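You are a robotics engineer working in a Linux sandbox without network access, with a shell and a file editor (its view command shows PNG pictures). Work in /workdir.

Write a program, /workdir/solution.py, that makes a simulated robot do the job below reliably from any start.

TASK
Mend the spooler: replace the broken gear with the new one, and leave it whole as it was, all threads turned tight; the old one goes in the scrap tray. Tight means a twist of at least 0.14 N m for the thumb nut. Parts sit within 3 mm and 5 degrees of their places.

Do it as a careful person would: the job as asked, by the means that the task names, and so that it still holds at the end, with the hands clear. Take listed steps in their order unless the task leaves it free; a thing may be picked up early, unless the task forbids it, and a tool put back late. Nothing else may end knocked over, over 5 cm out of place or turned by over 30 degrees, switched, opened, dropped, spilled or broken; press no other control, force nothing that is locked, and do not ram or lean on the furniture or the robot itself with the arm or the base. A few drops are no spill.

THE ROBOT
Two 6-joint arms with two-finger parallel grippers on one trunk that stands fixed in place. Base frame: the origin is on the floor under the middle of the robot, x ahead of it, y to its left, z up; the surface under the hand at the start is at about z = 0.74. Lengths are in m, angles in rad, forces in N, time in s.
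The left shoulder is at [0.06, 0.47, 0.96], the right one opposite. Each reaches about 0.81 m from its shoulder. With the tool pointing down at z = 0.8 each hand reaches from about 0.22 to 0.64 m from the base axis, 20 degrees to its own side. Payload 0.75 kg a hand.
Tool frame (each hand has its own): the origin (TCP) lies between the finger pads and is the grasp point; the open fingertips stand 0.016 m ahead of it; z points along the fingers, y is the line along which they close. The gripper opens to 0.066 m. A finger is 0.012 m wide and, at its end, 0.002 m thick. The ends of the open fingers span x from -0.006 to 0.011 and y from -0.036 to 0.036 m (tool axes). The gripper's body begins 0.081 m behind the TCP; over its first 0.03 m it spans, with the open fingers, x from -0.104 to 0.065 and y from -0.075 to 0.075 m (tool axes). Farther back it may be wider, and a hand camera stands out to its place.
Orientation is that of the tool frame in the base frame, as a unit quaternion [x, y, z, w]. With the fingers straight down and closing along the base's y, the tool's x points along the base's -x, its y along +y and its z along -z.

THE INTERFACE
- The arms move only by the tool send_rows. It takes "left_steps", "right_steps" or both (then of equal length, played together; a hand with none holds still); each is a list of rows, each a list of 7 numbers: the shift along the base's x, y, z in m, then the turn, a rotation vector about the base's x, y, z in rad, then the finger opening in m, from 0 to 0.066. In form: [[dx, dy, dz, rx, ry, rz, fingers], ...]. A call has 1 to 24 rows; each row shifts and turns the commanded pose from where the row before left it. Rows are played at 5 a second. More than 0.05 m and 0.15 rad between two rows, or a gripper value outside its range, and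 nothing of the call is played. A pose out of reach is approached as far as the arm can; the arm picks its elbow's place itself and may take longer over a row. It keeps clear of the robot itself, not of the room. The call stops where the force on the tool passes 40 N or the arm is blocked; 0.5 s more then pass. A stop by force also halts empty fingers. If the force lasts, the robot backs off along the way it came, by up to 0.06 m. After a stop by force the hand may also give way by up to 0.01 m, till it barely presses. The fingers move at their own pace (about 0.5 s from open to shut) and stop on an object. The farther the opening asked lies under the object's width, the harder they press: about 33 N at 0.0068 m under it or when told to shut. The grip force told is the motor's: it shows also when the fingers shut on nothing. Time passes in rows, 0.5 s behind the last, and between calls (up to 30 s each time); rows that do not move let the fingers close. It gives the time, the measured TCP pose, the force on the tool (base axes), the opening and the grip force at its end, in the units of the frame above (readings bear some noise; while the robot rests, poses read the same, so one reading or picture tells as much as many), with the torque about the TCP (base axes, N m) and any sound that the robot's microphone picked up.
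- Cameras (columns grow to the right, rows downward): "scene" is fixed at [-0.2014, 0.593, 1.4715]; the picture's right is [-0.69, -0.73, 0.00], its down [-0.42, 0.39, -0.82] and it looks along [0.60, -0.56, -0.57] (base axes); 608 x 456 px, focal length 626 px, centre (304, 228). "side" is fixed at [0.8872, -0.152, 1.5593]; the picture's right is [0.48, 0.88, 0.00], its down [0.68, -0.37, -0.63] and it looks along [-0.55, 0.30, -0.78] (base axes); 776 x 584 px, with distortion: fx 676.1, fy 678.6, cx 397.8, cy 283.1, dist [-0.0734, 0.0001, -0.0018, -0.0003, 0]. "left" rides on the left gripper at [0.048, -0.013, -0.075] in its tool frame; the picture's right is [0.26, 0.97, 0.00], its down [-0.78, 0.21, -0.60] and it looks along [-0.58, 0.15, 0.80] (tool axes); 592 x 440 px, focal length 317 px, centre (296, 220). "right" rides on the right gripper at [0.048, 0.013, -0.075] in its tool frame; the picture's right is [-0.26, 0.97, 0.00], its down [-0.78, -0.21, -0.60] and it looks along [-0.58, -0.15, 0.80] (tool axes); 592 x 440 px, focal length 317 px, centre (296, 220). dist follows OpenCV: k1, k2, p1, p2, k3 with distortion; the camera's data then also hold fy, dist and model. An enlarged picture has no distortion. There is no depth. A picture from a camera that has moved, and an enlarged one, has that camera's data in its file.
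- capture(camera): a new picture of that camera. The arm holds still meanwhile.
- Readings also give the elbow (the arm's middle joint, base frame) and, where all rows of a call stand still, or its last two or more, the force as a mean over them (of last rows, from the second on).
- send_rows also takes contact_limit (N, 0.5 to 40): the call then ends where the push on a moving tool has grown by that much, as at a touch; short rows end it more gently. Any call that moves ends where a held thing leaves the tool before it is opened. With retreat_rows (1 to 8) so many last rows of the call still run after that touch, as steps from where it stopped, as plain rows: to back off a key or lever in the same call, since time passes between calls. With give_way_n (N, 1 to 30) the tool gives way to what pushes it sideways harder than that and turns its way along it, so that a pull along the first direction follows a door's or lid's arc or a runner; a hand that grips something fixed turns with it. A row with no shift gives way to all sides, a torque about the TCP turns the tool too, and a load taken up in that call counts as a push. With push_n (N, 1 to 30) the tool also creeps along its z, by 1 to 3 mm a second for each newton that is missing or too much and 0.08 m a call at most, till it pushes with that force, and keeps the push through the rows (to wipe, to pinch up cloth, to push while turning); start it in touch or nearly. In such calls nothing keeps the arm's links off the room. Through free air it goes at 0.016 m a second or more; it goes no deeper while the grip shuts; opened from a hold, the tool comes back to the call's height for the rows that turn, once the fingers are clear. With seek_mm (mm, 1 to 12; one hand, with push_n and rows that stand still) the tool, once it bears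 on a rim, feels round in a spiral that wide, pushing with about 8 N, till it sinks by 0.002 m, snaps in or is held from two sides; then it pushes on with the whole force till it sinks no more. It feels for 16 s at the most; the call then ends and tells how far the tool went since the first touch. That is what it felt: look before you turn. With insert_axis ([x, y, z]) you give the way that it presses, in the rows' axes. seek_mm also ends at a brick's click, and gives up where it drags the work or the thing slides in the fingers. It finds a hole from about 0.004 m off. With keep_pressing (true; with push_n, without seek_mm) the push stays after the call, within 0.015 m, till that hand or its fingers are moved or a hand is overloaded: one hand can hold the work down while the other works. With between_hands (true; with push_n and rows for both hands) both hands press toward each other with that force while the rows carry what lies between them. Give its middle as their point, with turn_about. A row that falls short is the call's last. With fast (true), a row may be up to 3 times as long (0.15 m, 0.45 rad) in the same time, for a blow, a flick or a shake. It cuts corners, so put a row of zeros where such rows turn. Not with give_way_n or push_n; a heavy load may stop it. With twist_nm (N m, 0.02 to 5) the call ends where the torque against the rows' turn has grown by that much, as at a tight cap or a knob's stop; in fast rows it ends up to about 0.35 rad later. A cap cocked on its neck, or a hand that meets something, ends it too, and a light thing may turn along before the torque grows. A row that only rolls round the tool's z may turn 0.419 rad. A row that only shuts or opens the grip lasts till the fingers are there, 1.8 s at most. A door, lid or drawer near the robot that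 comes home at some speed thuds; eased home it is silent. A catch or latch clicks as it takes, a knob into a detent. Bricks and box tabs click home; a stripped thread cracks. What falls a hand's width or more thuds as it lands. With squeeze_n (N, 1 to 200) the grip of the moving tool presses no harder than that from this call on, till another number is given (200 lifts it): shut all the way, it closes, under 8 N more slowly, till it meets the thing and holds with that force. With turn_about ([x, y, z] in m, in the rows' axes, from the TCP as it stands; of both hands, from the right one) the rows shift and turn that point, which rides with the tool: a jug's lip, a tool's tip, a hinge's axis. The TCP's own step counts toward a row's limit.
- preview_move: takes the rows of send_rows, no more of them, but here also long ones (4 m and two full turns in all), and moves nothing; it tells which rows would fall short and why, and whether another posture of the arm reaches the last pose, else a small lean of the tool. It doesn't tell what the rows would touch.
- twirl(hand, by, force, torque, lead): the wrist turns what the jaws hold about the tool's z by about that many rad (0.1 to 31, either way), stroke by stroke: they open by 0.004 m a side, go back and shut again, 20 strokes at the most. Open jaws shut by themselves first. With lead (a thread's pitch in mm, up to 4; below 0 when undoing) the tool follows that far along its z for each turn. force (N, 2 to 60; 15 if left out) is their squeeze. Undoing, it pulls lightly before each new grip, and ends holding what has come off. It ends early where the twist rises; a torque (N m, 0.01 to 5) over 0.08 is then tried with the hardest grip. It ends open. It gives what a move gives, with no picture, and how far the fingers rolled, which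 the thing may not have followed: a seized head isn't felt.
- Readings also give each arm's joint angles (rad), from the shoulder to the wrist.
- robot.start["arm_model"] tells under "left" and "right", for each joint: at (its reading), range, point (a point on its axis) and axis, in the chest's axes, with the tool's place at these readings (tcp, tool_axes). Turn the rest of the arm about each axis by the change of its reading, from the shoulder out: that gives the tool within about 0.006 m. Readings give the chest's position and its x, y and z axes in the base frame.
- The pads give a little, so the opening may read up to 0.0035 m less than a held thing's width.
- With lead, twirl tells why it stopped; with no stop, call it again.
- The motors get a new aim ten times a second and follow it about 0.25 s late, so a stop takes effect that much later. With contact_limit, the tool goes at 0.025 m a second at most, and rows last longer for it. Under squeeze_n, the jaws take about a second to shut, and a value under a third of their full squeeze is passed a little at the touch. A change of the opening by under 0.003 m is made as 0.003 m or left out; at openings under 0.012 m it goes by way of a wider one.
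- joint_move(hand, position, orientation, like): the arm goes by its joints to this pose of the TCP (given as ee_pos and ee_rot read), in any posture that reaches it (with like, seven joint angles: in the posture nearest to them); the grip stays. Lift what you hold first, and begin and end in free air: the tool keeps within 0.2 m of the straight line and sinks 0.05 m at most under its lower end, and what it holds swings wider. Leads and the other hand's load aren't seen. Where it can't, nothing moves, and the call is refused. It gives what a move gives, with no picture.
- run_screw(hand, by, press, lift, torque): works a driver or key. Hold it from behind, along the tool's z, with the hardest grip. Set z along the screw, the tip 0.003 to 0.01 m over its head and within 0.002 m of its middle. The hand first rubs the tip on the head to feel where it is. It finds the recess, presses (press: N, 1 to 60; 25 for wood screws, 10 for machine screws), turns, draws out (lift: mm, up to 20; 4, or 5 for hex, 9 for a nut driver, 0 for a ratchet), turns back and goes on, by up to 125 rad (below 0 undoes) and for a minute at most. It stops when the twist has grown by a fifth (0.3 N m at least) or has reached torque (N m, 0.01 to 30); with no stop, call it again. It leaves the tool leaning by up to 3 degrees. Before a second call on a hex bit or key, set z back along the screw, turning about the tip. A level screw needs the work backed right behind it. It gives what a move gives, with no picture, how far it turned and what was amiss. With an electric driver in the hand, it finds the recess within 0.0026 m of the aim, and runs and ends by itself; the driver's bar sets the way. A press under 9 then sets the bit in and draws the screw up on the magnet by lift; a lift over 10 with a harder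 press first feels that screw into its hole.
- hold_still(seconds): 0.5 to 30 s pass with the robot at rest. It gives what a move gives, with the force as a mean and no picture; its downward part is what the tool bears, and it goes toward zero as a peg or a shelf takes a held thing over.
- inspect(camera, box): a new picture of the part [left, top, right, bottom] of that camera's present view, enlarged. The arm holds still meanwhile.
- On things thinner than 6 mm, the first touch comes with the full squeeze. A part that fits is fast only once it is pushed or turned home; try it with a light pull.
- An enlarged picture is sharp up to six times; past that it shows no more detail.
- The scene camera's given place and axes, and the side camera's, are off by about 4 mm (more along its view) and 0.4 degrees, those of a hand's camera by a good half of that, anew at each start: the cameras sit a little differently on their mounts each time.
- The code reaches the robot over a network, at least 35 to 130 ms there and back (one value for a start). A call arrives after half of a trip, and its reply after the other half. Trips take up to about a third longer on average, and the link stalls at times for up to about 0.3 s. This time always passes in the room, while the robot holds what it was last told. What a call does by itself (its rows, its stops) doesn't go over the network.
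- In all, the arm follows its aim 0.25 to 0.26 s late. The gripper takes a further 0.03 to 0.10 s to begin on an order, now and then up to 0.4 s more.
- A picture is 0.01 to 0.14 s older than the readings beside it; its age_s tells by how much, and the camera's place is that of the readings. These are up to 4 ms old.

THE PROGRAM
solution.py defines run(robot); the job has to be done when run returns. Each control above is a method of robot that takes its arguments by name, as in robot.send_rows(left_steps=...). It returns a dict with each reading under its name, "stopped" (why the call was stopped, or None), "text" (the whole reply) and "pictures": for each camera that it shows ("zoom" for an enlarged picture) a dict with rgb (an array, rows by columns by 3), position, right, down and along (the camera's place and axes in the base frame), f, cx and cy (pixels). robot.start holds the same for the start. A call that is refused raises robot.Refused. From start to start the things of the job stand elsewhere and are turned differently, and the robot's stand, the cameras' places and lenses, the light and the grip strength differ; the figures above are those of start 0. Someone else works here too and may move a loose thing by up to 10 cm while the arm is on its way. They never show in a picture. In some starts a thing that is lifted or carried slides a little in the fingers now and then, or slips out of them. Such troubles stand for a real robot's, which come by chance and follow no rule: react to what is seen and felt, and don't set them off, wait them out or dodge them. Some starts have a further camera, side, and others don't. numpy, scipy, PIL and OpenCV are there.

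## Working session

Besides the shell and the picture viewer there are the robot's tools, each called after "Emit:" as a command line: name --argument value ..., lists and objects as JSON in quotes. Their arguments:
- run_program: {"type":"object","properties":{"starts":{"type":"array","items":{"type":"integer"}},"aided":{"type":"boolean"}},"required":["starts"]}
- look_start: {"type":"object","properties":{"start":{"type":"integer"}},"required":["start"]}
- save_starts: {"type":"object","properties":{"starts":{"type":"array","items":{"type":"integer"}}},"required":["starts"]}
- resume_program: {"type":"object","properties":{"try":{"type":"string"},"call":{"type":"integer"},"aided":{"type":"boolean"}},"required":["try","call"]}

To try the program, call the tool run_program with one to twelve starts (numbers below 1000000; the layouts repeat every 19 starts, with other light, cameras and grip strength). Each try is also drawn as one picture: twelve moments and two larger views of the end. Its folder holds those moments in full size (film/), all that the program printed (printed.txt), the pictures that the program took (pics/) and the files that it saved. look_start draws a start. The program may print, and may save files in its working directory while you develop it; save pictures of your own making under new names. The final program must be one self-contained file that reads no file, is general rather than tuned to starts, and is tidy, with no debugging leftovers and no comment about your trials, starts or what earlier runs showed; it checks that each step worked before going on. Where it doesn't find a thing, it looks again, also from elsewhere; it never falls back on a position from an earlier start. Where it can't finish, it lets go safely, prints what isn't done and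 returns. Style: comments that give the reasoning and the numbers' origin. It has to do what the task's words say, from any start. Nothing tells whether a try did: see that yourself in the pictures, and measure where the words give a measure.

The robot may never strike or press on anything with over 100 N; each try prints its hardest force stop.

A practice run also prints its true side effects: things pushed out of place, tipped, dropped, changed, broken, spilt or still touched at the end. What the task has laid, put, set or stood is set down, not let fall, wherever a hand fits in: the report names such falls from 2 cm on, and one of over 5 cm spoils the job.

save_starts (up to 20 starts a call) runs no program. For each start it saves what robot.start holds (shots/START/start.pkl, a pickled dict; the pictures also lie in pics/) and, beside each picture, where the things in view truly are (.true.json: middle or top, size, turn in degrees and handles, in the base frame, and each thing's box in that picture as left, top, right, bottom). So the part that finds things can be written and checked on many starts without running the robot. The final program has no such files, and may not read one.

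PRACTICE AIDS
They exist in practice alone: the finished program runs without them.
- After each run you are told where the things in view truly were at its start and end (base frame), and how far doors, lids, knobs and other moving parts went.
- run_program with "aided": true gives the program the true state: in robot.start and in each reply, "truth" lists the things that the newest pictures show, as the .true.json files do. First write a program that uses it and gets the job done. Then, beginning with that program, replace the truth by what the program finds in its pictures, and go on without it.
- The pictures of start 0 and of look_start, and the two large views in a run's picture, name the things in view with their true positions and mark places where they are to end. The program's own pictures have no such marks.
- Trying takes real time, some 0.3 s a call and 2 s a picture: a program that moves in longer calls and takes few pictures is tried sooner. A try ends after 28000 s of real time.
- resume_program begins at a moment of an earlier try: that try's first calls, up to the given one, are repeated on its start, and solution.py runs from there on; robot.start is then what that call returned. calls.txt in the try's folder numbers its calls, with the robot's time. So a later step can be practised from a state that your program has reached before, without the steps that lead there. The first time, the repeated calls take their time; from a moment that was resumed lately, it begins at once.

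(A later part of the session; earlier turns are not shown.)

```bash
cd /workdir && cat src/d_parts.py; ls runs/068_start130/pics | wc -l; ls runs/068_start130/pics | tail -30; ls; ls notes* 2>/dev/null
```

```text
# ---------------------------------------------------------------- the spooler and the other things
# All sizes are in mm and were measured in close pictures. The bench frame has its origin on the
# table under the nut, z up and y toward the crank. A part's origin is the middle of its bore,
# in its underside.

CRANK_Y, SPINDLE_Y, PIN_YS = 58.0, -38.0, (-68.0, 104.0)
PITCH = 2 * np.pi / 22    # from tooth to tooth of the gear that is changed


def lettering():
    """The bold strokes of "HAND SPOOLER" on the plate: sharp edges that show in most views."""
    top, foot, arc = 3.2, -3.2, np.linspace(-90, 90, 7) * DEG

    def bowl(y, x0, x1, width):
        r = (x1 - x0) / 2
        return [(x0, y), *np.c_[x0 + r + r * np.sin(arc), y - width + 0.9 * r * (1 - np.cos(arc))], (x1, y)]

    lines = [[(foot, y), (top, y)] for y in (2.65, -1.4, -10.45, -14.7, -17.1, -32.2, -52.6, -58.25, -64.3)]
    lines += [[(x, y), (x, y - 4.3)] for x, y in ((0.15, 2.8), (-2.7, -52.5), (-2.7, -58.3), (0, -58.2), (2.7, -58.3))]
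    lines += [[(foot, -3.35), (top, -5.6)], [(foot, -8.3), (top, -6.1)], [(2.9, -10.9), (-2.9, -14.3)],
              [(-0.4, -66.6), (foot, -68.6)],
              bowl(-17.1, -2.7, 2.7, 4.45), bowl(-32.2, -0.5, 2.7, 3.95), bowl(-64.3, -0.3, 2.7, 4.2)]
    lines += [ring(2.7, 0, y, np.linspace(0, 2 * np.pi, 17))[:, :2] for y in (-40.65, -47.7)]
    return joined([stroke(np.add(line, (-38.1, 0.9)), 14.1, 1.2) for line in lines])


def plate():
    """What is screwed to the table: the plate, its tabs, the end posts, the washer and the axle."""
    meshes = [block(47.65, -87.75, 119.4, 0, 13.15, "teal", 13.6), lettering(),
              block(12, -110, -87.75, 0, 4.7, "teal"), block(12, 119.4, 142, 0, 4.7, "teal"),
              lathe([(9, 14), (9, 15.4), (0, 15.4)], "brass"),
              lathe([(5, 15.4), (5, 29), (3.8, 30.2), (3, 30.2), (3, 43.45), (1.65, 44.8), (0, 44.8)], "steel")]
    for y in PIN_YS:
        meshes += [lathe([(6, 14), (6, 29.5), (0, 29.5)], "teal", y),
                   lathe([(3, 29.5), (3, 37.8), (2, 38.8), (0, 38.8)], "steel", y)]
    return joined(meshes)


def wheel(teeth, hub):
    """The crank's or the spindle's gear with its shaft."""
    rim = teeth - 5.65
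    return (gear(teeth, [(0, 0)], [(rim, 12), (rim, 10.5), (0, 10.5)], "cream")
            + lathe([(hub, 10.5), (hub, 20.5), (hub - 1.5, 22), (6, 22), (6, 33), (5, 34), (0, 34)], "cream"))


def idler(paint, tip=2.05):
    face = [(16.35, 0), (16.35, 1.5), (9.2, 1.5), (9.2, 0), (5.3, 0)]
    return gear(22, face[::-1], [(r, 12 - z) for r, z in face] + [(5.3, 0)], paint, tip)


def cover():
    """A clear strip, built of five fields with a hole in each."""
    holes = [(PIN_YS[0], 3.4), (SPINDLE_Y, 8.4), (0, 3.4), (CRANK_Y, 10.4), (PIN_YS[1], 3.4)]
    cuts, fields = [-78, -55, -17, 29, 85, 114], []
    angles = (np.arange(24) * 15 - 45) * DEG
    for (y, r), a, b in zip(holes, cuts, cuts[1:]):
        corners = [(17, a, 0), (17, b, 0), (-17, b, 0), (-17, a, 0), (17, a, 0)]
        rim = np.concatenate([np.linspace(p, q, 6, endpoint=False) for p, q in zip(corners, corners[1:])])
        bore = ring(r, 0, y, angles)
        fields.append(loft([bore + 6 * UP, bore, rim, rim + 6 * UP, bore + 6 * UP, bore], "glass"))
    return joined(fields)


def nut():
    return lathe([(3.25, 0), (7, 0), (7, 3.7), (10.85, 3.7), (10.85, 12.55), (10.35, 13.05),
                  (3.25, 13.05), (3.25, 0)], "brass")


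def crank():
    return joined([lathe([(0, 0), (10.8, 0), (10.8, 21.6), (0, 21.6)], "red"),
                   block(6.6, 0, 48, 16, 21.58, "red"),
                   lathe([(0, 16), (9, 16), (9, 21.6), (0, 21.6)], "red", 48),
                   lathe([(0, 25), (9, 25), (9, 51), (6, 54), (0, 54)], "wood", 48)])


def cone():
    return lathe([(0, 0), (11.2, 0), (11.2, 14), (28, 14), (29.25, 15), (29.25, 16), (28, 17), (19.6, 17),
                  (13.75, 93.3), (12.25, 96), (0, 96)], "white")


def tray():
    """Its long side lies along y. The walls run into the floor in a curve."""
    walls = [(50, 0), (50, 31), (48, 31), (48, 27), (47, 12), (44.8, 7.5), (41, 4.8), (35, 4)]
    return capped([rounded(x, -x - 10, x + 10, max(x - 40, 1), z) for x, z in walls], "red")


def leaflet(length=297):
    """An A3 board that leans back, toward x, from its foot along y. It is built of tiles, since a
    face that reaches behind the camera is not drawn."""
    top = length * np.array([np.sin(27 * DEG), 0, np.cos(27 * DEG)])
    return joined([capped([rounded(1.5, y, y + 70, 0, 0) + top * k / 5 for k in range(6)], "paper")
                   for y in range(-210, 210, 70)])


def stand():
    """The robot's own stand in the base frame: the space that preview_move keeps the hands out of."""
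    return joined([block(60, y, y + 100, 740, 826, "black") for y in range(-600, 600, 100)]).moved(shift(x=0.113))


def fingers(width):
    """The two fingers in the tool frame, as the hand's camera sees them."""
    tip = [(-1.9, 0, 16.3), (8, 0, 16.6), (8, 1.73, 16.6), (-1.9, 1.73, 16.3)]
    root = [(-19.9, 5, -34), (20.4, 5, -34), (18.1, 24.2, -34), (-19.9, 24.2, -34)]
    return paired([root, tip], width)


def knuckles(width):
    """A rough hull of what lies behind the fingers; it only marks what cannot be seen."""
    levels = ((-22, 21, 7, -60), (-20, 27, 6.5, -50), (-18, 26, 6, -43), (-16, 20, 5, -33))
    return paired([[(a, y, z), (b, y, z), (b, y + 22, z), (a, y + 22, z)] for a, b, y, z in levels], width)


def paired(rings, width):
    rings = np.array(rings, float) + (0, width / 2 / MM, 0)
    return capped(list(rings), "black") + capped(list(rings[:, ::-1] * (1, -1, 1)), "black")
280
757_zoom.json
757_zoom.png
785_left.json
785_left.png
786_zoom.json
786_zoom.png
789_left.json
789_left.png
791_left.json
791_left.png
802_left.json
802_left.png
806_left.json
806_left.png
810_left.json
810_left.png
835_left.json
835_left.png
840_right.json
840_right.png
843_right.json
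843_right.png
854_right.json
854_right.png
859_right.json
859_right.png
866_right.json
866_right.png
887_right.json
887_right.png
dev
old
pics
runs
shots
solution.py
src
start0
```

```bash
cd /workdir && cat src/f_bench.py
```

```text
# ---------------------------------------------------------------- what is known of the bench

# How far a thing may be from its noted pose: along and about x, y, z (mm, degrees).
HINGED = (0.15, 0.15, 0.15, 0.3, 0.3, 2)     # the two gears that stay
SEATED = (0.3, 0.3, 0.4, 0.6, 0.6, 1.5)      # a bore has about 0.3 mm of play
THREADED = (0.3, 0.3, 2, 0.6, 0.6, 1.5)
LYING = (15, 15, 0.3, 0.7, 0.7, 8)
FREE = (4, 4, 4, 4, 4, 6)
FALLEN = (8, 8, 7, 14, 14, 14)
HELD = (2.5, 0.5, 2.5, 1, 5, 3)              # in the tool's axes: the pads fix y, and little else


def doubt_from(slack, axes):
    return doubt_of(np.multiply(slack[:3], MM), np.multiply(slack[3:], DEG), axes)


class Thing:
    """T is its pose in the bench frame, or None while it is lost or held. period is the turn
    after which it looks the same, 0 for a round thing. tips are the rotations (degrees) in which
    it can lie on the table, by its hull and its centre of mass; the first is the right way up."""

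    def __init__(self, name, mesh, T=None, slack=SEATED, period=2 * np.pi, tips=[(0, 0)], spacing=3 * MM):
        self.name, self.mesh, self.T, self.slack, self.period = name, mesh, T, slack, period
        self.last = T    # where it was last known to be
        self.dots = mesh.dots(spacing)
        self.middle = (mesh.low + mesh.high) / 2
        self.radius = norm(mesh.high - mesh.low) / 2
        tipped = [spin(x=x * DEG) @ spin(y=y * DEG) for x, y in tips]
        self.rests = np.array([raised(T, -apply(T, mesh.quads)[..., 2].min()) for T in tipped])

    def turning_shows(self, T):
        """Whether a turn about the vertical changes its looks."""
        return self.period > 0 or abs(T[2, 2]) < 0.94

    def turns(self, rest):
        """Turns to try in a search: a step moves the rim by about 8 mm, or a third of a tooth."""
        period = self.period or 2 * np.pi
        count = max(3, int(period * self.radius / (8 * MM))) if self.turning_shows(rest) else 1
        return np.arange(count) * period / count


def grips(hold, depth, headings=range(0, 360, 15), leans=range(-30, 31, 6), pad=3):
    """Tool poses in a part's frame. hold (mm) is the point in it that lies between the pads, and
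    depth how far down the fingers that is. A fingertip is 10 mm wide and its middle lies 3 mm off
    the tool's axis (pad); leaning lowers one of its corners, so the grip rises to match."""
    return [facing((hold + 5 * np.sin(abs(lean) * DEG) * (abs(lean) <= 30) * UP) * MM, heading * DEG, lean * DEG)
            @ shift(-pad * MM, 0, -depth * MM) for heading in headings for lean in leans]


def both_ways(*leans):
    return [sign * lean for lean in leans for sign in (1, -1)]


class Part(Thing):
    """A thing that is taken in hand, and belongs at the pose seat. In mm: width is what the
    gripper reads on it, opening the width for coming and going, and engaged the height over
    which it sits on its pins or shaft. There, the tool may lean by steepest degrees. The spare
    grips are for when something is in the way of the others."""

    def __init__(self, name, mesh, seat, grips, width, opening, engaged, steepest=32, spare=(), **shape):
        super().__init__(name, mesh, seat, **shape)
        self.seat, self.grips, self.steepest = seat, np.array([*grips, *spare]), steepest
        self.grip_costs = np.repeat([0, 10], [len(grips), len(spare)])
        self.failures = 0    # for each grip, how often one like it has just failed
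        self.width, self.opening, self.engaged = width * MM, opening * MM, engaged * MM
        self.grip = self.hold = None    # while it is held: its pose in the tool frame, and its point between the pads


class Bench:
    """The spooler's pose B, the things round it, and the hands' errors. A Kalman filter holds
    B and, for each hand, six joint offsets and a small rest that fades as the hand moves on."""

    REST = np.repeat([0.6 * MM, 0.2 * DEG], 3) ** 2
    STAND = stand()

    def __init__(self, robot):
        self.robot = robot
        self.hands = [Hand(robot, "left"), Hand(robot, "right")]
        self.views, self.guesses = [], {}    # of the last look
        self.B = shift(z=0.74)               # the table's height is told; the rest is yet to be found
        self.P = np.zeros((30, 30))
        self.P[:6, :6] = np.diag(np.array([0.03, 0.03, 0.004, 0.1 * DEG, 0.1 * DEG, 5 * DEG]) ** 2)
        for hand, slot in zip(self.hands, (6, 18)):
            hand.joint_slots, hand.rest_slots = slice(slot, slot + 6), slice(slot + 6, slot + 12)
            hand.looked_from = hand.tool
            # The task tells of 2 to 6 degrees at the fingertips, but only some millimetres.
            J = hand.chain.forward(hand.q)[1][:3]
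            self.P[hand.joint_slots, hand.joint_slots] = np.linalg.inv(
                np.diag((np.array([1, 1, 1.5, 3, 3, 3]) * DEG) ** -2) + J.T @ J / (5 * MM) ** 2)
            self.P[hand.rest_slots, hand.rest_slots] = np.diag(self.REST)

        stubs = np.where(np.isin(np.arange(22), [20, 21, 0, 1, 9, 10, 11, 12, 13]), -1.3, 2.05)
        axle = shift(z=16 * MM)
        self.plate = Thing("spooler", plate(), np.eye(4))
        self.wheels = [Thing("crank gear", wheel(36, 10), shift(y=CRANK_Y * MM) @ axle, HINGED),
                       Thing("spindle gear", wheel(16, 8), shift(y=SPINDLE_Y * MM) @ axle, HINGED)]
        # The first grips of each part keep the fingertips 1 to 2 mm clear of what it lies on.
        # The steep ones after them serve to set it upright when it has fallen over.
        self.old = Part("broken gear", idler("grey", stubs), axle, grips((0, 0, 6), 12), 42, 60, 29)
        self.new = Part("new gear", idler("orange"), axle, self.old.grips, 42, 60, 29, period=PITCH)
        # From the spindle's hole to its end the cover is as long as it is wide, so it can be pinched there too.
        self.cover = Part("cover", cover(), shift(z=30 * MM), grips((0, 14, 3), 14.2, (90, 270)), 33, 50, 20,
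                          spare=[T for y in (-36, -11, 39, 64) for T in grips((0, y, 3), 14.2, (90, 270))]
                          + grips((0, -63, 3), 13.7, (0, 180), range(-24, 25, 6)))
        # The nut is turned by rolling the tool, so it is held upright and on the tool's axis.
        self.nut = Part("thumb nut", nut(), shift(z=36 * MM),
                        grips((0, 0, 8.4), 10.6, leans=[0], pad=0)
                        + grips((0, 0, 7.2), 13.5, range(0, 360, 45), both_ways(22, 39, 47, 133, 141, 165))
                        + grips((0, 0, 7.2), 13.5, (90, 270), both_ways(67, 90, 113)),
                        20, 36, 9, steepest=5, period=0, tips=[(0, 0), (44, 0), (90, 0), (180, 0)])
        self.crank = Part("crank", crank(), shift(0, CRANK_Y * MM, 38 * MM),
                          grips((0, 0, 12), 10, (80, 90, 100, 260, 270, 280))
                          + grips((0, 48, 41), 11, (0, 180), both_ways(42, 48, 66, 78, 90, 102))
                          + grips((0, 0, 3.5), 13, (0, 180), both_ways(90, 102, 114, 138))
                          + grips((0, 0, 6), 12, (90, 270), both_ways(148)),
                          21, 44, 12, tips=[(-18.5, 0), (-2.2, 90), (-2.2, -90), (148, 0)])
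        self.cone = Part("cone", cone(), shift(0, SPINDLE_Y * MM, 38 * MM),
                         grips((0, 0, 80), 8) + grips((0, 0, 76), 9, (90, 270), both_ways(62, 70, 78, 90, 102, 114))
                         + grips((0, 0, 50), 9, (90, 270), both_ways(78, 90, 102, 114)),
                         28.5, 50, 12, period=0, tips=[(0, 0), (37, 0), (102, 0)])
        self.tray = Thing("scrap tray", tray(), None, LYING, np.pi, spacing=4 * MM)
        self.leaflet = Thing("leaflet", leaflet(), None, LYING, spacing=10 * MM)
        self.new.T = self.new.last = None
        self.things = [self.tray, self.new, self.old, self.cover, self.nut, self.crank, self.cone, *self.wheels]

    def place(self, thing):
        """A thing's pose in the base frame."""
        return self.B @ thing.T

    def held_pose(self, hand):
        """The pose in the bench frame of what this hand holds."""
        return inv(self.B) @ hand.tool @ hand.held.grip

    def placed(self, *without):
        """The things whose poses on the bench are known."""
        return [t for t in (self.plate, self.leaflet, *self.things) if t.T is not None and t not in without]

    def assembly(self):
        """One mesh of the spooler's opaque parts, as far as it is put together."""
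        return joined([t.mesh.moved(t.T) for t in self.placed() if t.slack in (SEATED, HINGED) and t.mesh.opaque])

    def own_body(self, hand):
        """What this hand's camera sees of the robot."""
        gripper = fingers(hand.width) + knuckles(hand.width)
        return [gripper.moved(inv(hand.mount)), self.STAND.moved(inv(hand.camera))]

    @staticmethod
    def find_mount(hand, views):
        """Each camera sits a few mm off its told place; its own fingers show by how much. It takes
        several backgrounds: against a dark one, an inner edge of a finger may pass for its outline."""
        T = inv(hand.told_mount)
        guess = Guess(fingers(hand.width), T, doubt_of(3 * MM, 0.3 * DEG))
        fit(views, [guess], [knuckles(hand.width).moved(T)], -T[:3, 2], (48, 24, 12, 6, 3, 2))
        hand.mount = inv(guess.T)
        return guess.support > 0.5

    def expectation(self, hand):
        """How the filter's state nudges the spooler's pose in this hand's camera."""
        moved, rest = gap(hand.tool, hand.looked_from), hand.rest_slots
        keep = np.exp(-norm(moved[:3]) / 0.1 - norm(moved[3:]) / 0.8)
        hand.looked_from, hand.local = hand.tool, hand.local * keep
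        self.P[rest] *= keep
        self.P[:, rest] *= keep
        self.P[rest, rest] += np.diag(self.REST) * (1 - 0.9 * keep ** 2)
        H = np.zeros((6, 30))
        H[:, :6] = np.kron(np.eye(2), hand.camera[:3, :3].T)
        H[:, rest] = -H[:, :6] @ lever(self.B[:3, 3] - hand.tool[:3, 3])
        H[:, hand.joint_slots] = H[:, rest] @ hand.chain.forward(hand.q + hand.zero)[1]
        return H

    def learn(self, H, guess):
        S = H @ self.P @ H.T
        gain = self.P @ H.T @ np.linalg.inv(S)
        step = gain @ gap(guess.T, guess.prior)
        self.P -= gain @ (S - guess.covariance) @ gain.T
        self.B = nudged(self.B, step[:6])
        for hand in self.hands:
            hand.zero = hand.zero + step[hand.joint_slots]
            hand.local = hand.local + step[hand.rest_slots]

    def expected(self, hand, H):
        """A guess for each thing, in this hand's camera."""
        T0, tool = inv(hand.camera) @ self.B, inv(hand.mount)
        guesses = {self.plate: Guess(self.plate.mesh, T0, np.linalg.inv(H @ self.P @ H.T))}
        for thing in self.placed(self.plate, self.leaflet):
            guesses[thing] = Guess(thing.mesh, T0 @ thing.T, doubt_from(thing.slack, T0[:3, :3]), True)
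        if hand.held:    # the pads centre it, it pivots between them, and a tall part may slide far
            part = hand.held
            T = tool @ shift(y=-apply(part.grip, part.hold)[1]) @ part.grip
            to_pads = lever(T[:3, :3] @ part.hold)
            slack = np.maximum(HELD, (0, 0, part.mesh.high[2] / MM / 12, 0, 0, 0))
            guesses[part] = Guess(part.mesh, T, to_pads.T @ doubt_from(slack, tool[:3, :3]) @ to_pads)
        return guesses

    def other_starts(self, hand, view, guesses, thing, around, reach):
        """Other poses to start a fit from, where this thing may be too far off for it to catch."""
        guess, up = guesses[thing], guesses[self.plate].prior[:3, 2]
        now = {t: g.T for t, g in guesses.items()}
        if thing is self.plate:
            T = search(view, self.assembly(), guess.prior, reach, around, up, np.array([-4, 0, 4]) * DEG)
            return [{t: T @ inv(guess.prior) @ g.prior if g.rides or g is guess else g.T for t, g in guesses.items()}]
        if thing is hand.held:
            pivot = shift(*apply(guess.prior, thing.hold)) @ pose(hand.mount[:3, :3].T)
            starts = [pivot @ spin(y=angle * DEG) @ inv(pivot) @ guess.prior for angle in (-14, -6, 0, 6, 14)]
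        elif thing.slack in (LYING, FREE):
            starts = [guess.prior @ spin(z=k * PITCH / 3) for k in ((-1, 0, 1) if thing.period else [0])]
        else:
            return []
        around = around + [g.mesh.moved(g.T) for g in guesses.values() if g is not guess]
        starts = [search(view, thing.mesh, T, reach, around, up) for T in starts]
        if thing is hand.held:
            starts += [shift(*-slid * up) @ guess.prior for slid in np.arange(7 * MM, thing.mesh.high[2] / 3, 7 * MM)]
        if thing is self.cover:    # its long edges fit wherever it is along its length
            starts += [guess.T @ shift(y=y * MM) for y in (-12, -8, -4, 4, 8, 12)]
        return [{**now, thing: T} for T in starts]

    def look(self, hand, focus=None, reach=0):
        """Take a picture, fit all that should show in it and learn from that. A small thing in
        focus is also taken enlarged; or, with reach, it is sought within that many pixels.
        Tells whether the thing in focus (else the spooler) was seen."""
        focus = focus or self.plate
        self.views = views = [hand.picture()]
        H = self.expectation(hand)
        expected = self.expected(hand, H)
        T0, around = expected[self.plate].T, self.own_body(hand)
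        if self.leaflet.T is not None:
            around.append(self.leaflet.mesh.moved(T0 @ self.leaflet.T))
        middle = apply(expected[focus].T, focus.middle)
        if focus.radius < 0.04 and not reach and views[0].holds(views[0].project(middle)):
            half = np.array([1.35, 1]) * min(0.8 * focus.radius / middle[2] * views[0].f + 20, 180)
            centre = np.clip(views[0].project(middle), half, views[0].size - half)
            views.append(hand.picture([int(v) for v in (*(centre - half), *(centre + half))]))

        def fitted(starts):
            trial = {t: Guess(g.mesh, g.prior, g.doubt, g.rides, starts.get(t)) for t, g in expected.items()}
            fit(views, list(trial.values()), around, T0[:3, 2], (10, 6, 4, 2, 2))
            return trial

        guesses = fitted({})
        for thing in dict.fromkeys([self.plate, focus]):
            doubtful = guesses[thing].shown > 60 and guesses[thing].support < (0.65 if thing is self.cover else 0.4)
            if doubtful or thing is hand.held or (reach and thing is focus):
                for starts in self.other_starts(hand, views[0], guesses, thing, around, max(reach, 30)):
                    guesses = max(guesses, fitted(starts), key=lambda fits: sum(g.count for g in fits.values()))
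        for thing, guess in guesses.items():
            # Few edges fit by chance on the bare table or between the fingers, so less evidence will
            # do there. Metal needs that: it is light or dark by what it mirrors.
            if thing is hand.held or thing.slack == LYING:
                guess.seen |= guess.support > 0.19 and guess.count > 60
        self.guesses = guesses
        standing = [g for t, g in guesses.items() if t is not hand.held]
        if sum(g.count for g in standing) > 0.3 * sum(g.shown for g in standing):
            self.learn(H, guesses[self.plate])
        T0 = inv(hand.camera) @ self.B
        for thing, guess in guesses.items():
            if guess.seen and thing is hand.held:
                thing.grip = hand.mount @ guess.T
            elif guess.seen and thing is not self.plate:    # take over what its place leaves loose
                loose = np.array(thing.slack) * [1, 1, 1, 1, 1, thing.turning_shows(thing.T)] >= 2
                thing.T = thing.last = nudged(thing.T, gap(inv(T0) @ guess.T, thing.T) * loose)
            elif thing.slack == LYING and thing is not hand.held and guess.shown > 100 and guess.support < 0.15:
                thing.T = None    # it should have shown well: someone has moved it
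        return guesses[focus].seen
```

View /workdir/runs/068_start130/film.png

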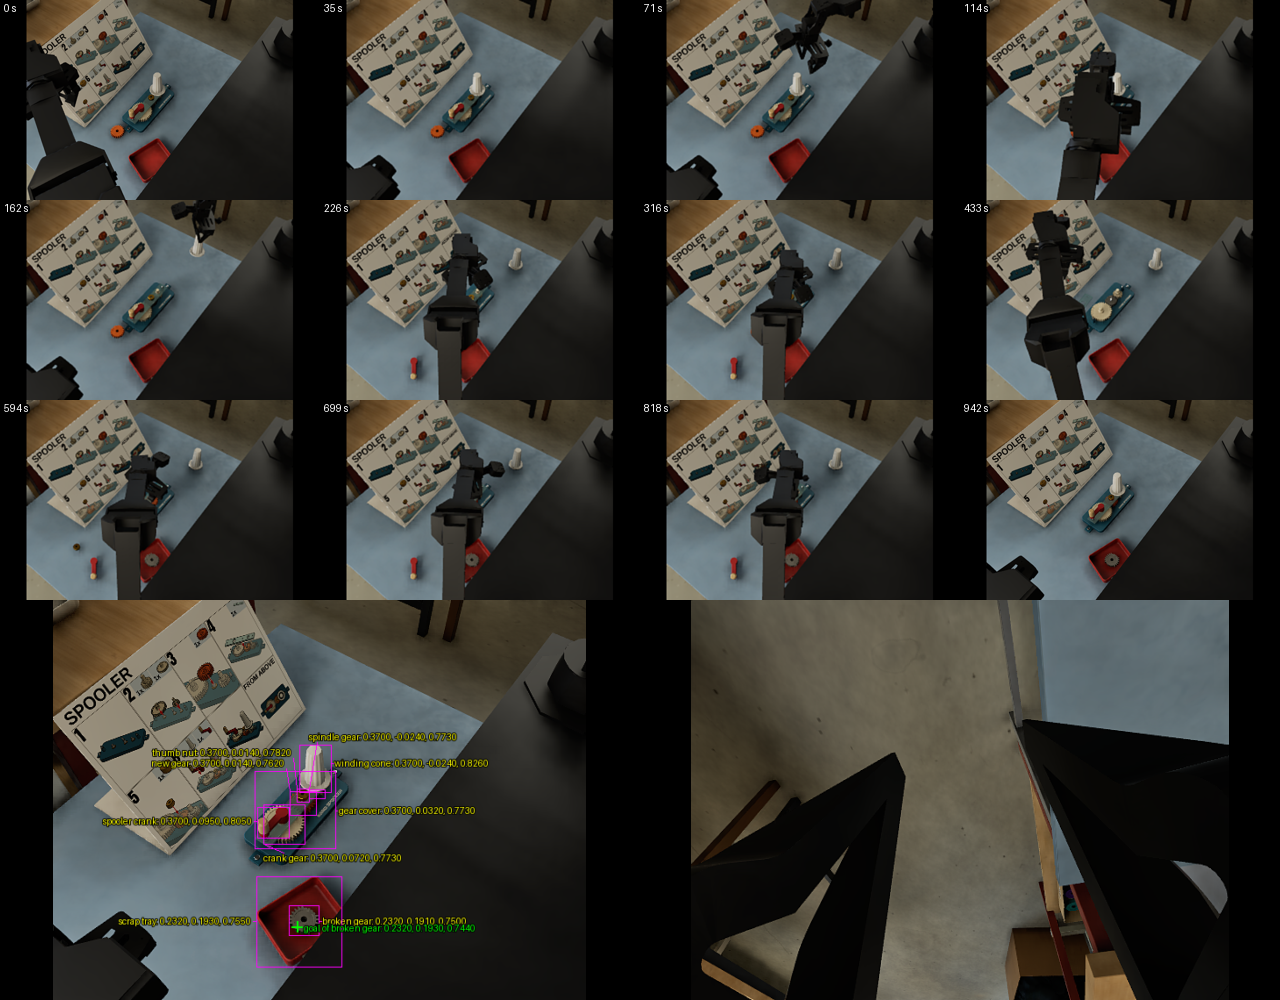

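```bash
cd /workdir && ls runs/068_start130/pics/*.png | xargs -n1 basename | tr '\n' ' '; echo; cat dev/v.py; wc -l runs/068_start130/calls.txt; cat runs/068_start130/pics/757_zoom.json
```

```text
000_left.png 000_right.png 000_scene.png 000_side.png 011_left.png 014_left.png 018_left.png 021_left.png 028_right.png 031_right.png 034_right.png 037_right.png 041_right.png 048_left.png 050_left.png 053_left.png 060_right.png 063_right.png 066_right.png 069_right.png 073_right.png 075_right.png 079_right.png 085_left.png 089_left.png 091_left.png 093_left.png 097_left.png 100_left.png 104_left.png 107_left.png 114_right.png 116_right.png 128_right.png 133_right.png 146_right.png 152_left.png 154_left.png 168_left.png 173_left.png 187_left.png 192_left.png 197_left.png 198_zoom.png 223_left.png 224_zoom.png 245_left.png 246_zoom.png 265_left.png 266_zoom.png 280_left.png 281_zoom.png 298_left.png 299_zoom.png 313_left.png 314_zoom.png 330_left.png 331_zoom.png 337_left.png 338_zoom.png 350_left.png 351_zoom.png 353_left.png 354_zoom.png 358_left.png 359_zoom.png 372_left.png 377_left.png 380_left.png 390_left.png 400_left.png 403_left.png 405_left.png 409_left.png 411_left.png 414_left.png 416_left.png 417_zoom.png 430_left.png 431_zoom.png 434_left.png 437_left.png 438_zoom.png 450_left.png 453_left.png 455_left.png 456_zoom.png 467_left.png 468_zoom.png 472_left.png 473_zoom.png 478_left.png 479_zoom.png 501_left.png 502_zoom.png 505_left.png 510_left.png 522_left.png 526_left.png 529_left.png 550_left.png 553_left.png 555_left.png 556_zoom.png 567_left.png 568_zoom.png 573_left.png 574_zoom.png 580_left.png 581_zoom.png 590_left.png 591_zoom.png 605_left.png 606_zoom.png 629_left.png 630_zoom.png 649_left.png 650_zoom.png 671_left.png 672_zoom.png 690_left.png 691_zoom.png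 713_left.png 714_zoom.png 756_left.png 757_zoom.png 785_left.png 786_zoom.png 789_left.png 791_left.png 802_left.png 806_left.png 810_left.png 835_left.png 840_right.png 843_right.png 854_right.png 859_right.png 866_right.png 887_right.png 
import sys,cv2,glob
from plot import grid
ims=[]
for a in sys.argv[1:]:
    r,s,n=a.split(':');ims+= [cv2.imread(f) for f in sorted(glob.glob('/workdir/runs/%03d_start%s/f%s*.jpg'%(int(r),s,n.zfill(4+2*('_' in n)))))]
grid(ims,3 if len(ims)>4 else 2,'/tmp/v.png');print(len(ims))
833 runs/068_start130/calls.txt
{"position": [0.3884, -0.0295, 0.8702], "right": [-0.9508, -0.3095, 0.0061], "down": [-0.2408, 0.7514, 0.6144], "along": [-0.1947, 0.5827, -0.7891], "f": 1138.6, "cx": 315.7, "cy": 412.0, "age_s": 0.032}
```

```bash
cd /workdir && cat > /tmp/g.py <<'E'
import sys,cv2,numpy as np
d=sys.argv[1];ims=[]
for n in sys.argv[2:]:
    im=cv2.imread(f'/workdir/runs/{d}/pics/{n}.png');im=cv2.resize(im,(592,440));cv2.putText(im,n,(5,20),0,0.7,(0,255,255),2);ims.append(im)
while len(ims)%3: ims.append(np.zeros_like(ims[0]))
cv2.imwrite('/tmp/v.png',np.vstack([np.hstack(ims[i:i+3]) for i in range(0,len(ims),3)]))
E
python3 /tmp/g.py 068_start130 380_left 390_left 400_left 405_left 409_left 411_left 414_left 416_left 430_left && echo ok; sed -n 380,436p runs/068_start130/calls.txt | awk '{printf "%s:%s:%s ", $1,$2,$4}'
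```

```text
ok
380:480.9:send_rows 381:481.6:send_rows 382:482.4:send_rows 383:483.9:send_rows 384:484.7:send_rows 385:487.3:send_rows 386:487.4:capture 387:487.4:inspect 388:490.2:send_rows 389:493.6:send_rows 390:493.7:capture 391:495.1:send_rows 392:496.7:send_rows 393:496.8:capture 394:496.9:inspect 395:498.8:send_rows 396:499.6:send_rows 397:500.3:send_rows 398:501.1:send_rows 399:501.9:send_rows 400:502.8:send_rows 401:503.6:send_rows 402:505.8:send_rows 403:506.6:send_rows 404:508.4:send_rows 405:508.5:capture 406:510.2:send_rows 407:512.2:send_rows 408:512.2:capture 409:514.4:send_rows 410:514.5:capture 411:514.6:inspect 412:515.9:send_rows 413:516.7:send_rows 414:517.5:send_rows 415:518.3:send_rows 416:519.1:send_rows 417:519.9:send_rows 418:520.6:send_rows 419:522.1:send_rows 420:522.9:send_rows 421:524.5:send_rows 422:524.6:capture 423:524.7:inspect 424:527.8:send_rows 425:530.9:send_rows 426:531.9:send_rows 427:532.0:capture 428:532.1:inspect 429:534.8:send_rows 430:535.6:send_rows 431:536.4:send_rows 432:536.5:capture 433:536.6:inspect 434:539.4:send_rows 435:540.2:send_rows 436:541.0:send_rows 
```

View /tmp/v.png

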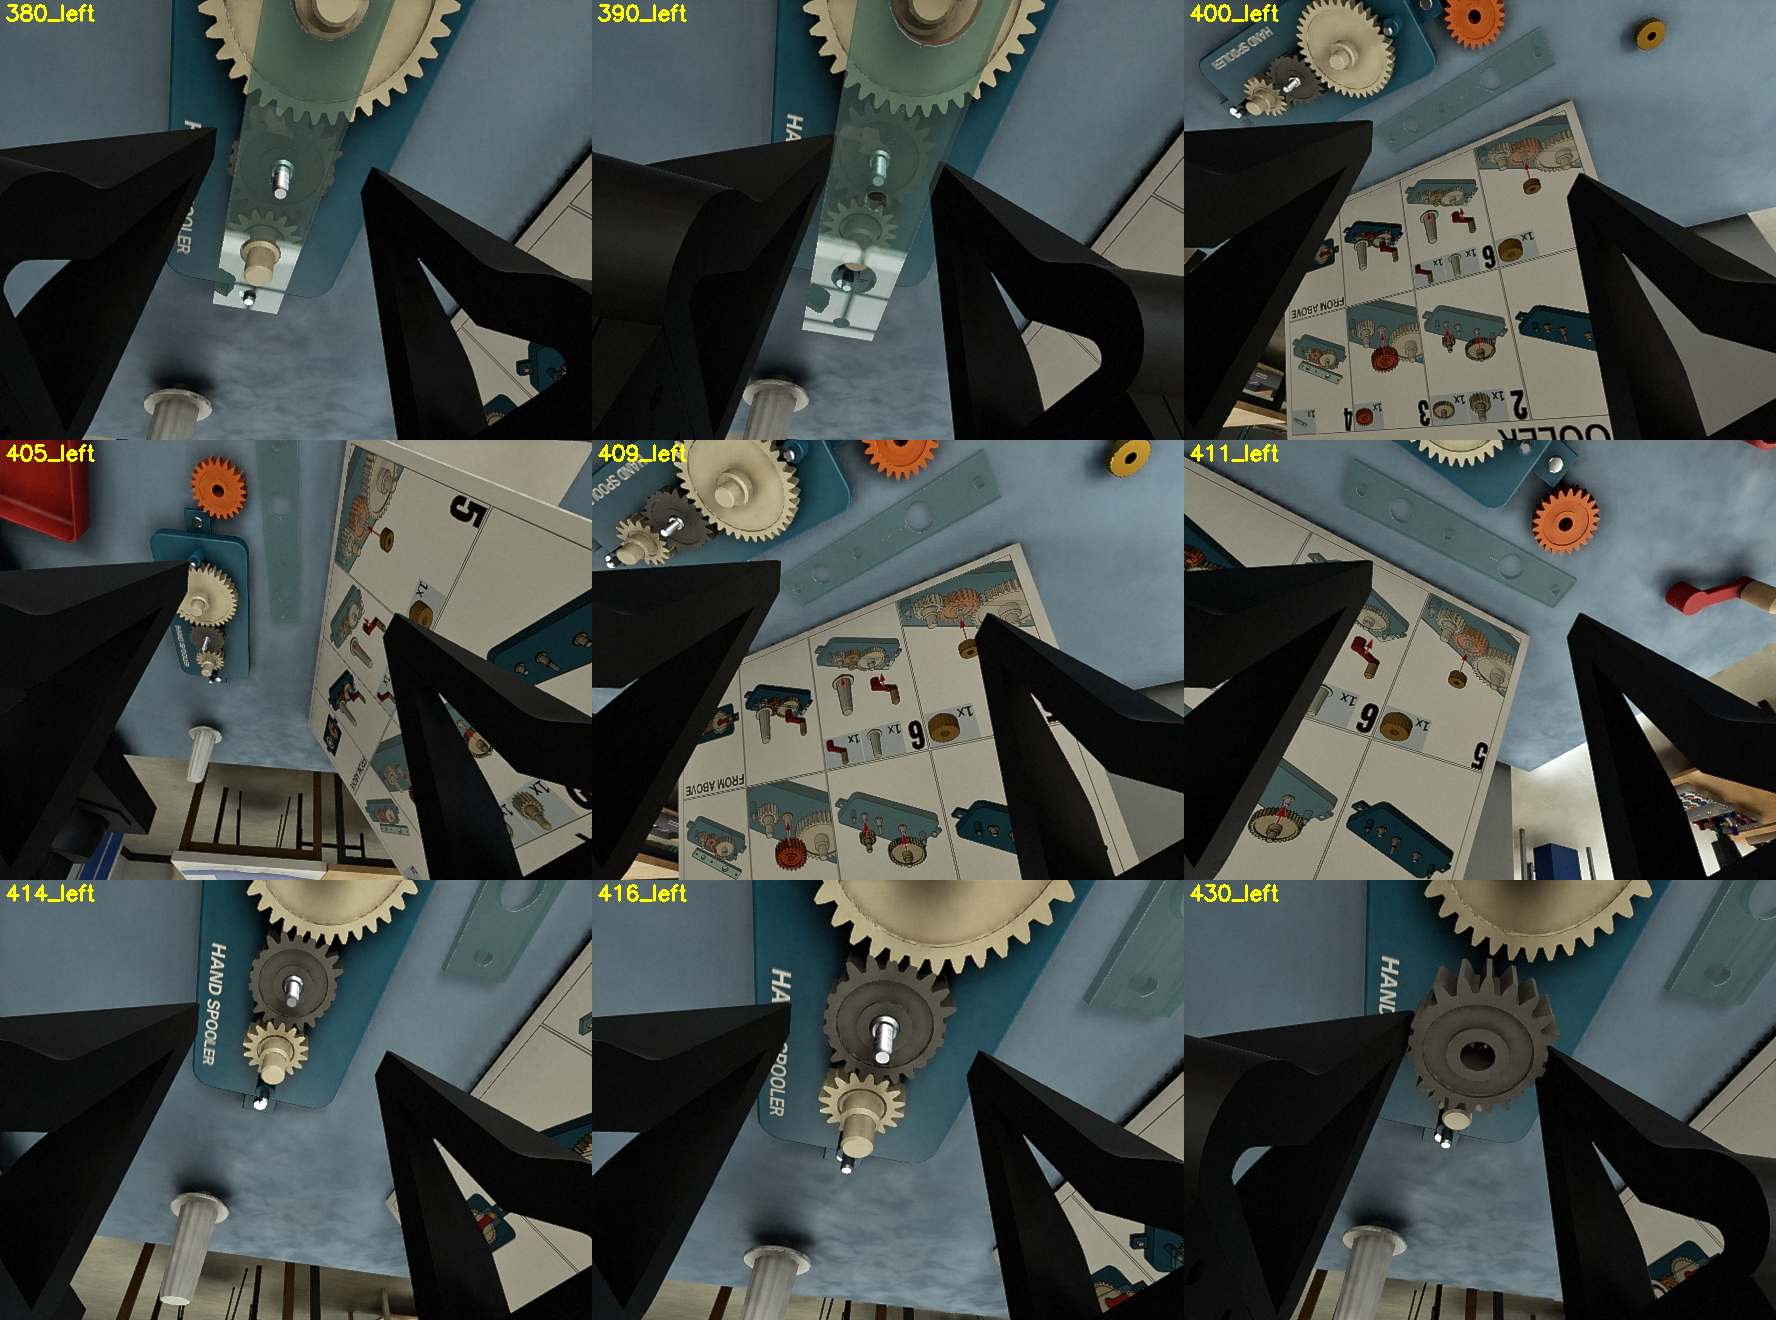

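```bash
cd /workdir && paste <(grep -E "capture|inspect" runs/068_start130/calls.txt | awk '{print $1,$2}') <(ls runs/068_start130/pics/*.png | xargs -n1 basename | grep -v ^000) | awk '{printf "%s@%ss=%s  ", $1,$2,$3}'; cmp solution.py old/final_v2.py && printf 'def run(robot):\n    robot.capture(camera="scene")\n' > solution.py
```

```text
9@13.0s=011_left.png  12@15.4s=014_left.png  15@18.8s=018_left.png  18@21.5s=021_left.png  23@29.8s=028_right.png  26@32.5s=031_right.png  28@35.0s=034_right.png  31@37.6s=037_right.png  34@40.9s=041_right.png  39@52.1s=048_left.png  41@55.6s=050_left.png  43@60.4s=053_left.png  48@71.5s=060_right.png  51@75.4s=063_right.png  53@79.9s=066_right.png  56@84.7s=069_right.png  59@87.5s=073_right.png  61@90.1s=075_right.png  64@93.0s=079_right.png  69@101.3s=085_left.png  72@103.8s=089_left.png  74@106.5s=091_left.png  76@108.3s=093_left.png  79@117.4s=097_left.png  81@121.0s=100_left.png  84@127.8s=104_left.png  87@131.9s=107_left.png  92@144.2s=114_right.png  94@145.9s=116_right.png  105@155.9s=128_right.png  109@163.3s=133_right.png  121@174.8s=146_right.png  126@186.9s=152_left.png  128@188.6s=154_left.png  141@199.6s=168_left.png  145@206.7s=173_left.png  158@219.1s=187_left.png  162@227.4s=192_left.png  167@231.6s=197_left.png  168@231.7s=198_zoom.png  191@255.0s=223_left.png  192@255.1s=224_zoom.png  212@275.8s=245_left.png  213@275.9s=246_zoom.png  231@296.3s=265_left.png  232@296.4s=266_zoom.png  245@311.7s=280_left.png  246@311.8s=281_zoom.png  262@330.4s=298_left.png  263@330.5s=299_zoom.png  276@345.8s=313_left.png  277@345.8s=314_zoom.png  292@360.4s=330_left.png  293@360.5s=331_zoom.png  299@369.1s=337_left.png  300@369.2s=338_zoom.png  311@380.4s=350_left.png  312@380.5s=351_zoom.png  314@384.2s=353_left.png  315@384.3s=354_zoom.png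  318@391.6s=358_left.png  319@391.7s=359_zoom.png  332@403.5s=372_left.png  336@412.0s=377_left.png  339@414.4s=380_left.png  349@424.5s=390_left.png  358@438.9s=400_left.png  361@443.0s=403_left.png  363@448.4s=405_left.png  366@459.8s=409_left.png  368@463.0s=411_left.png  371@474.1s=414_left.png  373@475.8s=416_left.png  374@475.8s=417_zoom.png  386@487.4s=430_left.png  387@487.4s=431_zoom.png  390@493.7s=434_left.png  393@496.8s=437_left.png  394@496.9s=438_zoom.png  405@508.5s=450_left.png  408@512.2s=453_left.png  410@514.5s=455_left.png  411@514.6s=456_zoom.png  422@524.6s=467_left.png  423@524.7s=468_zoom.png  427@532.0s=472_left.png  428@532.1s=473_zoom.png  432@536.5s=478_left.png  433@536.6s=479_zoom.png  455@557.8s=501_left.png  456@557.9s=502_zoom.png  459@561.1s=505_left.png  463@565.9s=510_left.png  475@577.8s=522_left.png  479@584.2s=526_left.png  482@588.4s=529_left.png  502@608.0s=550_left.png  505@611.9s=553_left.png  507@613.5s=555_left.png  508@613.6s=556_zoom.png  519@622.6s=567_left.png  520@622.7s=568_zoom.png  524@630.9s=573_left.png  525@631.0s=574_zoom.png  531@637.1s=580_left.png  532@637.2s=581_zoom.png  541@646.2s=590_left.png  542@646.3s=591_zoom.png  555@664.3s=605_left.png  556@664.4s=606_zoom.png  579@688.3s=629_left.png  580@688.4s=630_zoom.png  598@708.5s=649_left.png  599@708.5s=650_zoom.png  620@730.2s=671_left.png  621@730.3s=672_zoom.png  638@749.0s=690_left.png  639@749.1s=691_zoom.png  661@771.6s=713_left.png  662@771.7s=714_zoom.png  703@807.0s=756_left.png  704@807.1s=757_zoom.png  731@829.3s=785_left.png  732@829.4s=786_zoom.png  735@833.4s=789_left.png  737@835.2s=791_left.png  748@844.2s=802_left.png  752@849.6s=806_left.png  756@854.0s=810_left.png  780@877.4s=835_left.png  785@888.8s=840_right.png  788@891.3s=843_right.png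  799@900.9s=854_right.png  803@907.0s=859_right.png  810@914.1s=866_right.png  831@935.3s=887_right.png  
```

Emit:
resume_program --try "068_start130" --call 349

```text
start 130: the program ran to its end; ended at 425 s after 1 calls; force stops 0; side effects: sp cover is still touched; picture: runs/069_start130/film.png
truly, at the start (base frame, m): crank gear middle [0.37, 0.072, 0.773], turned -90.0 degrees; spindle gear middle [0.37, -0.024, 0.773], turned -90.0 degrees; new gear middle [0.393, 0.178, 0.746], turned 102.0 degrees; gear cover middle [0.37, 0.032, 0.773], turned -90.0 degrees; thumb nut middle [0.37, 0.014, 0.782], turned -90.0 degrees; spooler crank middle [0.37, 0.095, 0.805], turned -90.0 degrees; winding cone middle [0.37, -0.024, 0.826], turned -90.0 degrees; broken gear middle [0.37, 0.014, 0.762], turned -82.0 degrees; scrap tray top [0.232, 0.193, 0.744], turned -109.0 degrees; scrap tray middle [0.232, 0.193, 0.755], turned -109.0 degrees; leaflet middle [0.603, 0.028, 0.873], turned -87.0 degrees
truly, at the end (base frame, m): crank gear middle [0.37, 0.072, 0.773], turned -90.0 degrees; spindle gear middle [0.37, -0.024, 0.773], turned -90.0 degrees; new gear middle [0.393, 0.178, 0.746], turned 102.0 degrees; gear cover middle [0.37, 0.033, 0.798], turned -90.0 degrees; thumb nut middle [0.464, 0.303, 0.746], turned 117.0 degrees; spooler crank middle [0.36, 0.324, 0.762], turned -48.0 degrees; winding cone middle [0.338, -0.239, 0.788], turned -90.0 degrees; broken gear middle [0.37, 0.014, 0.762], turned -82.0 degrees; scrap tray top [0.232, 0.193, 0.744], turned -109.0 degrees; leaflet middle [0.603, 0.028, 0.873], turned -87.0 degrees; scrap tray middle [0.232, 0.193, 0.755], turned -109.0 degrees
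```

Emit:
resume_program --try "068_start130" --call 358

```text
start 130: the program ran to its end; ended at 441 s after 1 calls; force stops 0; side effects: none; picture: runs/070_start130/film.png
truly, at the start (base frame, m): crank gear middle [0.37, 0.072, 0.773], turned -90.0 degrees; spindle gear middle [0.37, -0.024, 0.773], turned -90.0 degrees; new gear middle [0.393, 0.178, 0.746], turned 102.0 degrees; gear cover middle [0.37, 0.032, 0.773], turned -90.0 degrees; thumb nut middle [0.37, 0.014, 0.782], turned -90.0 degrees; spooler crank middle [0.37, 0.095, 0.805], turned -90.0 degrees; winding cone middle [0.37, -0.024, 0.826], turned -90.0 degrees; broken gear middle [0.37, 0.014, 0.762], turned -82.0 degrees; scrap tray top [0.232, 0.193, 0.744], turned -109.0 degrees; scrap tray middle [0.232, 0.193, 0.755], turned -109.0 degrees; leaflet middle [0.603, 0.028, 0.873], turned -87.0 degrees
truly, at the end (base frame, m): crank gear middle [0.37, 0.072, 0.773], turned -90.0 degrees; spindle gear middle [0.37, -0.024, 0.773], turned -90.0 degrees; new gear middle [0.392, 0.178, 0.746], turned 102.0 degrees; gear cover middle [0.45, 0.136, 0.743], turned -78.0 degrees; thumb nut middle [0.464, 0.303, 0.746], turned 117.0 degrees; spooler crank middle [0.36, 0.324, 0.762], turned -48.0 degrees; winding cone middle [0.338, -0.239, 0.788], turned -90.0 degrees; broken gear middle [0.37, 0.014, 0.762], turned -82.0 degrees; scrap tray top [0.232, 0.193, 0.744], turned -109.0 degrees; scrap tray middle [0.232, 0.193, 0.755], turned -109.0 degrees; leaflet middle [0.603, 0.028, 0.873], turned -87.0 degrees
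```

Emit:
resume_program --try "068_start130" --call 456

```text
start 130: the program ran to its end; ended at 561 s after 1 calls; force stops 0; side effects: none; picture: runs/071_start130/film.png
truly, at the start (base frame, m): crank gear middle [0.37, 0.072, 0.773], turned -90.0 degrees; spindle gear middle [0.37, -0.024, 0.773], turned -90.0 degrees; new gear middle [0.393, 0.178, 0.746], turned 102.0 degrees; gear cover middle [0.37, 0.032, 0.773], turned -90.0 degrees; thumb nut middle [0.37, 0.014, 0.782], turned -90.0 degrees; spooler crank middle [0.37, 0.095, 0.805], turned -90.0 degrees; winding cone middle [0.37, -0.024, 0.826], turned -90.0 degrees; broken gear middle [0.37, 0.014, 0.762], turned -82.0 degrees; scrap tray top [0.232, 0.193, 0.744], turned -109.0 degrees; scrap tray middle [0.232, 0.193, 0.755], turned -109.0 degrees; leaflet middle [0.603, 0.028, 0.873], turned -87.0 degrees
truly, at the end (base frame, m): crank gear middle [0.37, 0.072, 0.773], turned -90.0 degrees; spindle gear middle [0.37, -0.024, 0.773], turned -90.0 degrees; new gear middle [0.37, 0.014, 0.762], turned 168.0 degrees; gear cover middle [0.45, 0.136, 0.743], turned -78.0 degrees; thumb nut middle [0.464, 0.303, 0.746], turned 117.0 degrees; spooler crank middle [0.36, 0.324, 0.762], turned -48.0 degrees; winding cone middle [0.338, -0.239, 0.788], turned -90.0 degrees; broken gear middle [0.232, 0.19, 0.75], turned -160.0 degrees; scrap tray top [0.232, 0.193, 0.744], turned -109.0 degrees; leaflet middle [0.603, 0.028, 0.873], turned -87.0 degrees; scrap tray middle [0.232, 0.193, 0.755], turned -109.0 degrees
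```

Emit:
resume_program --try "068_start130" --call 502

```text
start 130: the program ran to its end; ended at 612 s after 1 calls; force stops 0; side effects: none; picture: runs/072_start130/film.png
truly, at the start (base frame, m): crank gear middle [0.37, 0.072, 0.773], turned -90.0 degrees; spindle gear middle [0.37, -0.024, 0.773], turned -90.0 degrees; new gear middle [0.393, 0.178, 0.746], turned 102.0 degrees; gear cover middle [0.37, 0.032, 0.773], turned -90.0 degrees; thumb nut middle [0.37, 0.014, 0.782], turned -90.0 degrees; spooler crank middle [0.37, 0.095, 0.805], turned -90.0 degrees; winding cone middle [0.37, -0.024, 0.826], turned -90.0 degrees; broken gear middle [0.37, 0.014, 0.762], turned -82.0 degrees; scrap tray top [0.232, 0.193, 0.744], turned -109.0 degrees; scrap tray middle [0.232, 0.193, 0.755], turned -109.0 degrees; leaflet middle [0.603, 0.028, 0.873], turned -87.0 degrees
truly, at the end (base frame, m): crank gear middle [0.37, 0.072, 0.773], turned -90.0 degrees; spindle gear middle [0.37, -0.024, 0.773], turned -90.0 degrees; new gear middle [0.37, 0.014, 0.762], turned 168.0 degrees; gear cover middle [0.378, 0.034, 0.784], turned -92.0 degrees; thumb nut middle [0.464, 0.303, 0.746], turned 117.0 degrees; spooler crank middle [0.36, 0.324, 0.762], turned -48.0 degrees; winding cone middle [0.338, -0.239, 0.788], turned -90.0 degrees; broken gear middle [0.232, 0.19, 0.75], turned -160.0 degrees; scrap tray top [0.232, 0.193, 0.744], turned -109.0 degrees; leaflet middle [0.603, 0.028, 0.873], turned -87.0 degrees; scrap tray middle [0.232, 0.193, 0.755], turned -109.0 degrees
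```

Emit:
resume_program --try "068_start130" --call 756

```text
start 130: the program ran to its end; ended at 861 s after 1 calls; force stops 0; side effects: sp crank is still touched; picture: runs/073_start130/film.png
truly, at the start (base frame, m): crank gear middle [0.37, 0.072, 0.773], turned -90.0 degrees; spindle gear middle [0.37, -0.024, 0.773], turned -90.0 degrees; new gear middle [0.393, 0.178, 0.746], turned 102.0 degrees; gear cover middle [0.37, 0.032, 0.773], turned -90.0 degrees; thumb nut middle [0.37, 0.014, 0.782], turned -90.0 degrees; spooler crank middle [0.37, 0.095, 0.805], turned -90.0 degrees; winding cone middle [0.37, -0.024, 0.826], turned -90.0 degrees; broken gear middle [0.37, 0.014, 0.762], turned -82.0 degrees; scrap tray top [0.232, 0.193, 0.744], turned -109.0 degrees; scrap tray middle [0.232, 0.193, 0.755], turned -109.0 degrees; leaflet middle [0.603, 0.028, 0.873], turned -87.0 degrees
truly, at the end (base frame, m): crank gear middle [0.37, 0.072, 0.773], turned -90.0 degrees; spindle gear middle [0.37, -0.024, 0.773], turned -91.0 degrees; new gear middle [0.37, 0.014, 0.762], turned 168.0 degrees; gear cover middle [0.439, 0.03, 0.743], turned -90.0 degrees; thumb nut middle [0.37, 0.014, 0.783], turned 176.0 degrees; spooler crank middle [0.37, 0.096, 0.817], turned -89.0 degrees; winding cone middle [0.338, -0.239, 0.788], turned -90.0 degrees; broken gear middle [0.232, 0.19, 0.75], turned -160.0 degrees; scrap tray top [0.232, 0.193, 0.744], turned -109.0 degrees; scrap tray middle [0.232, 0.193, 0.755], turned -109.0 degrees; leaflet middle [0.603, 0.028, 0.873], turned -87.0 degrees
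```

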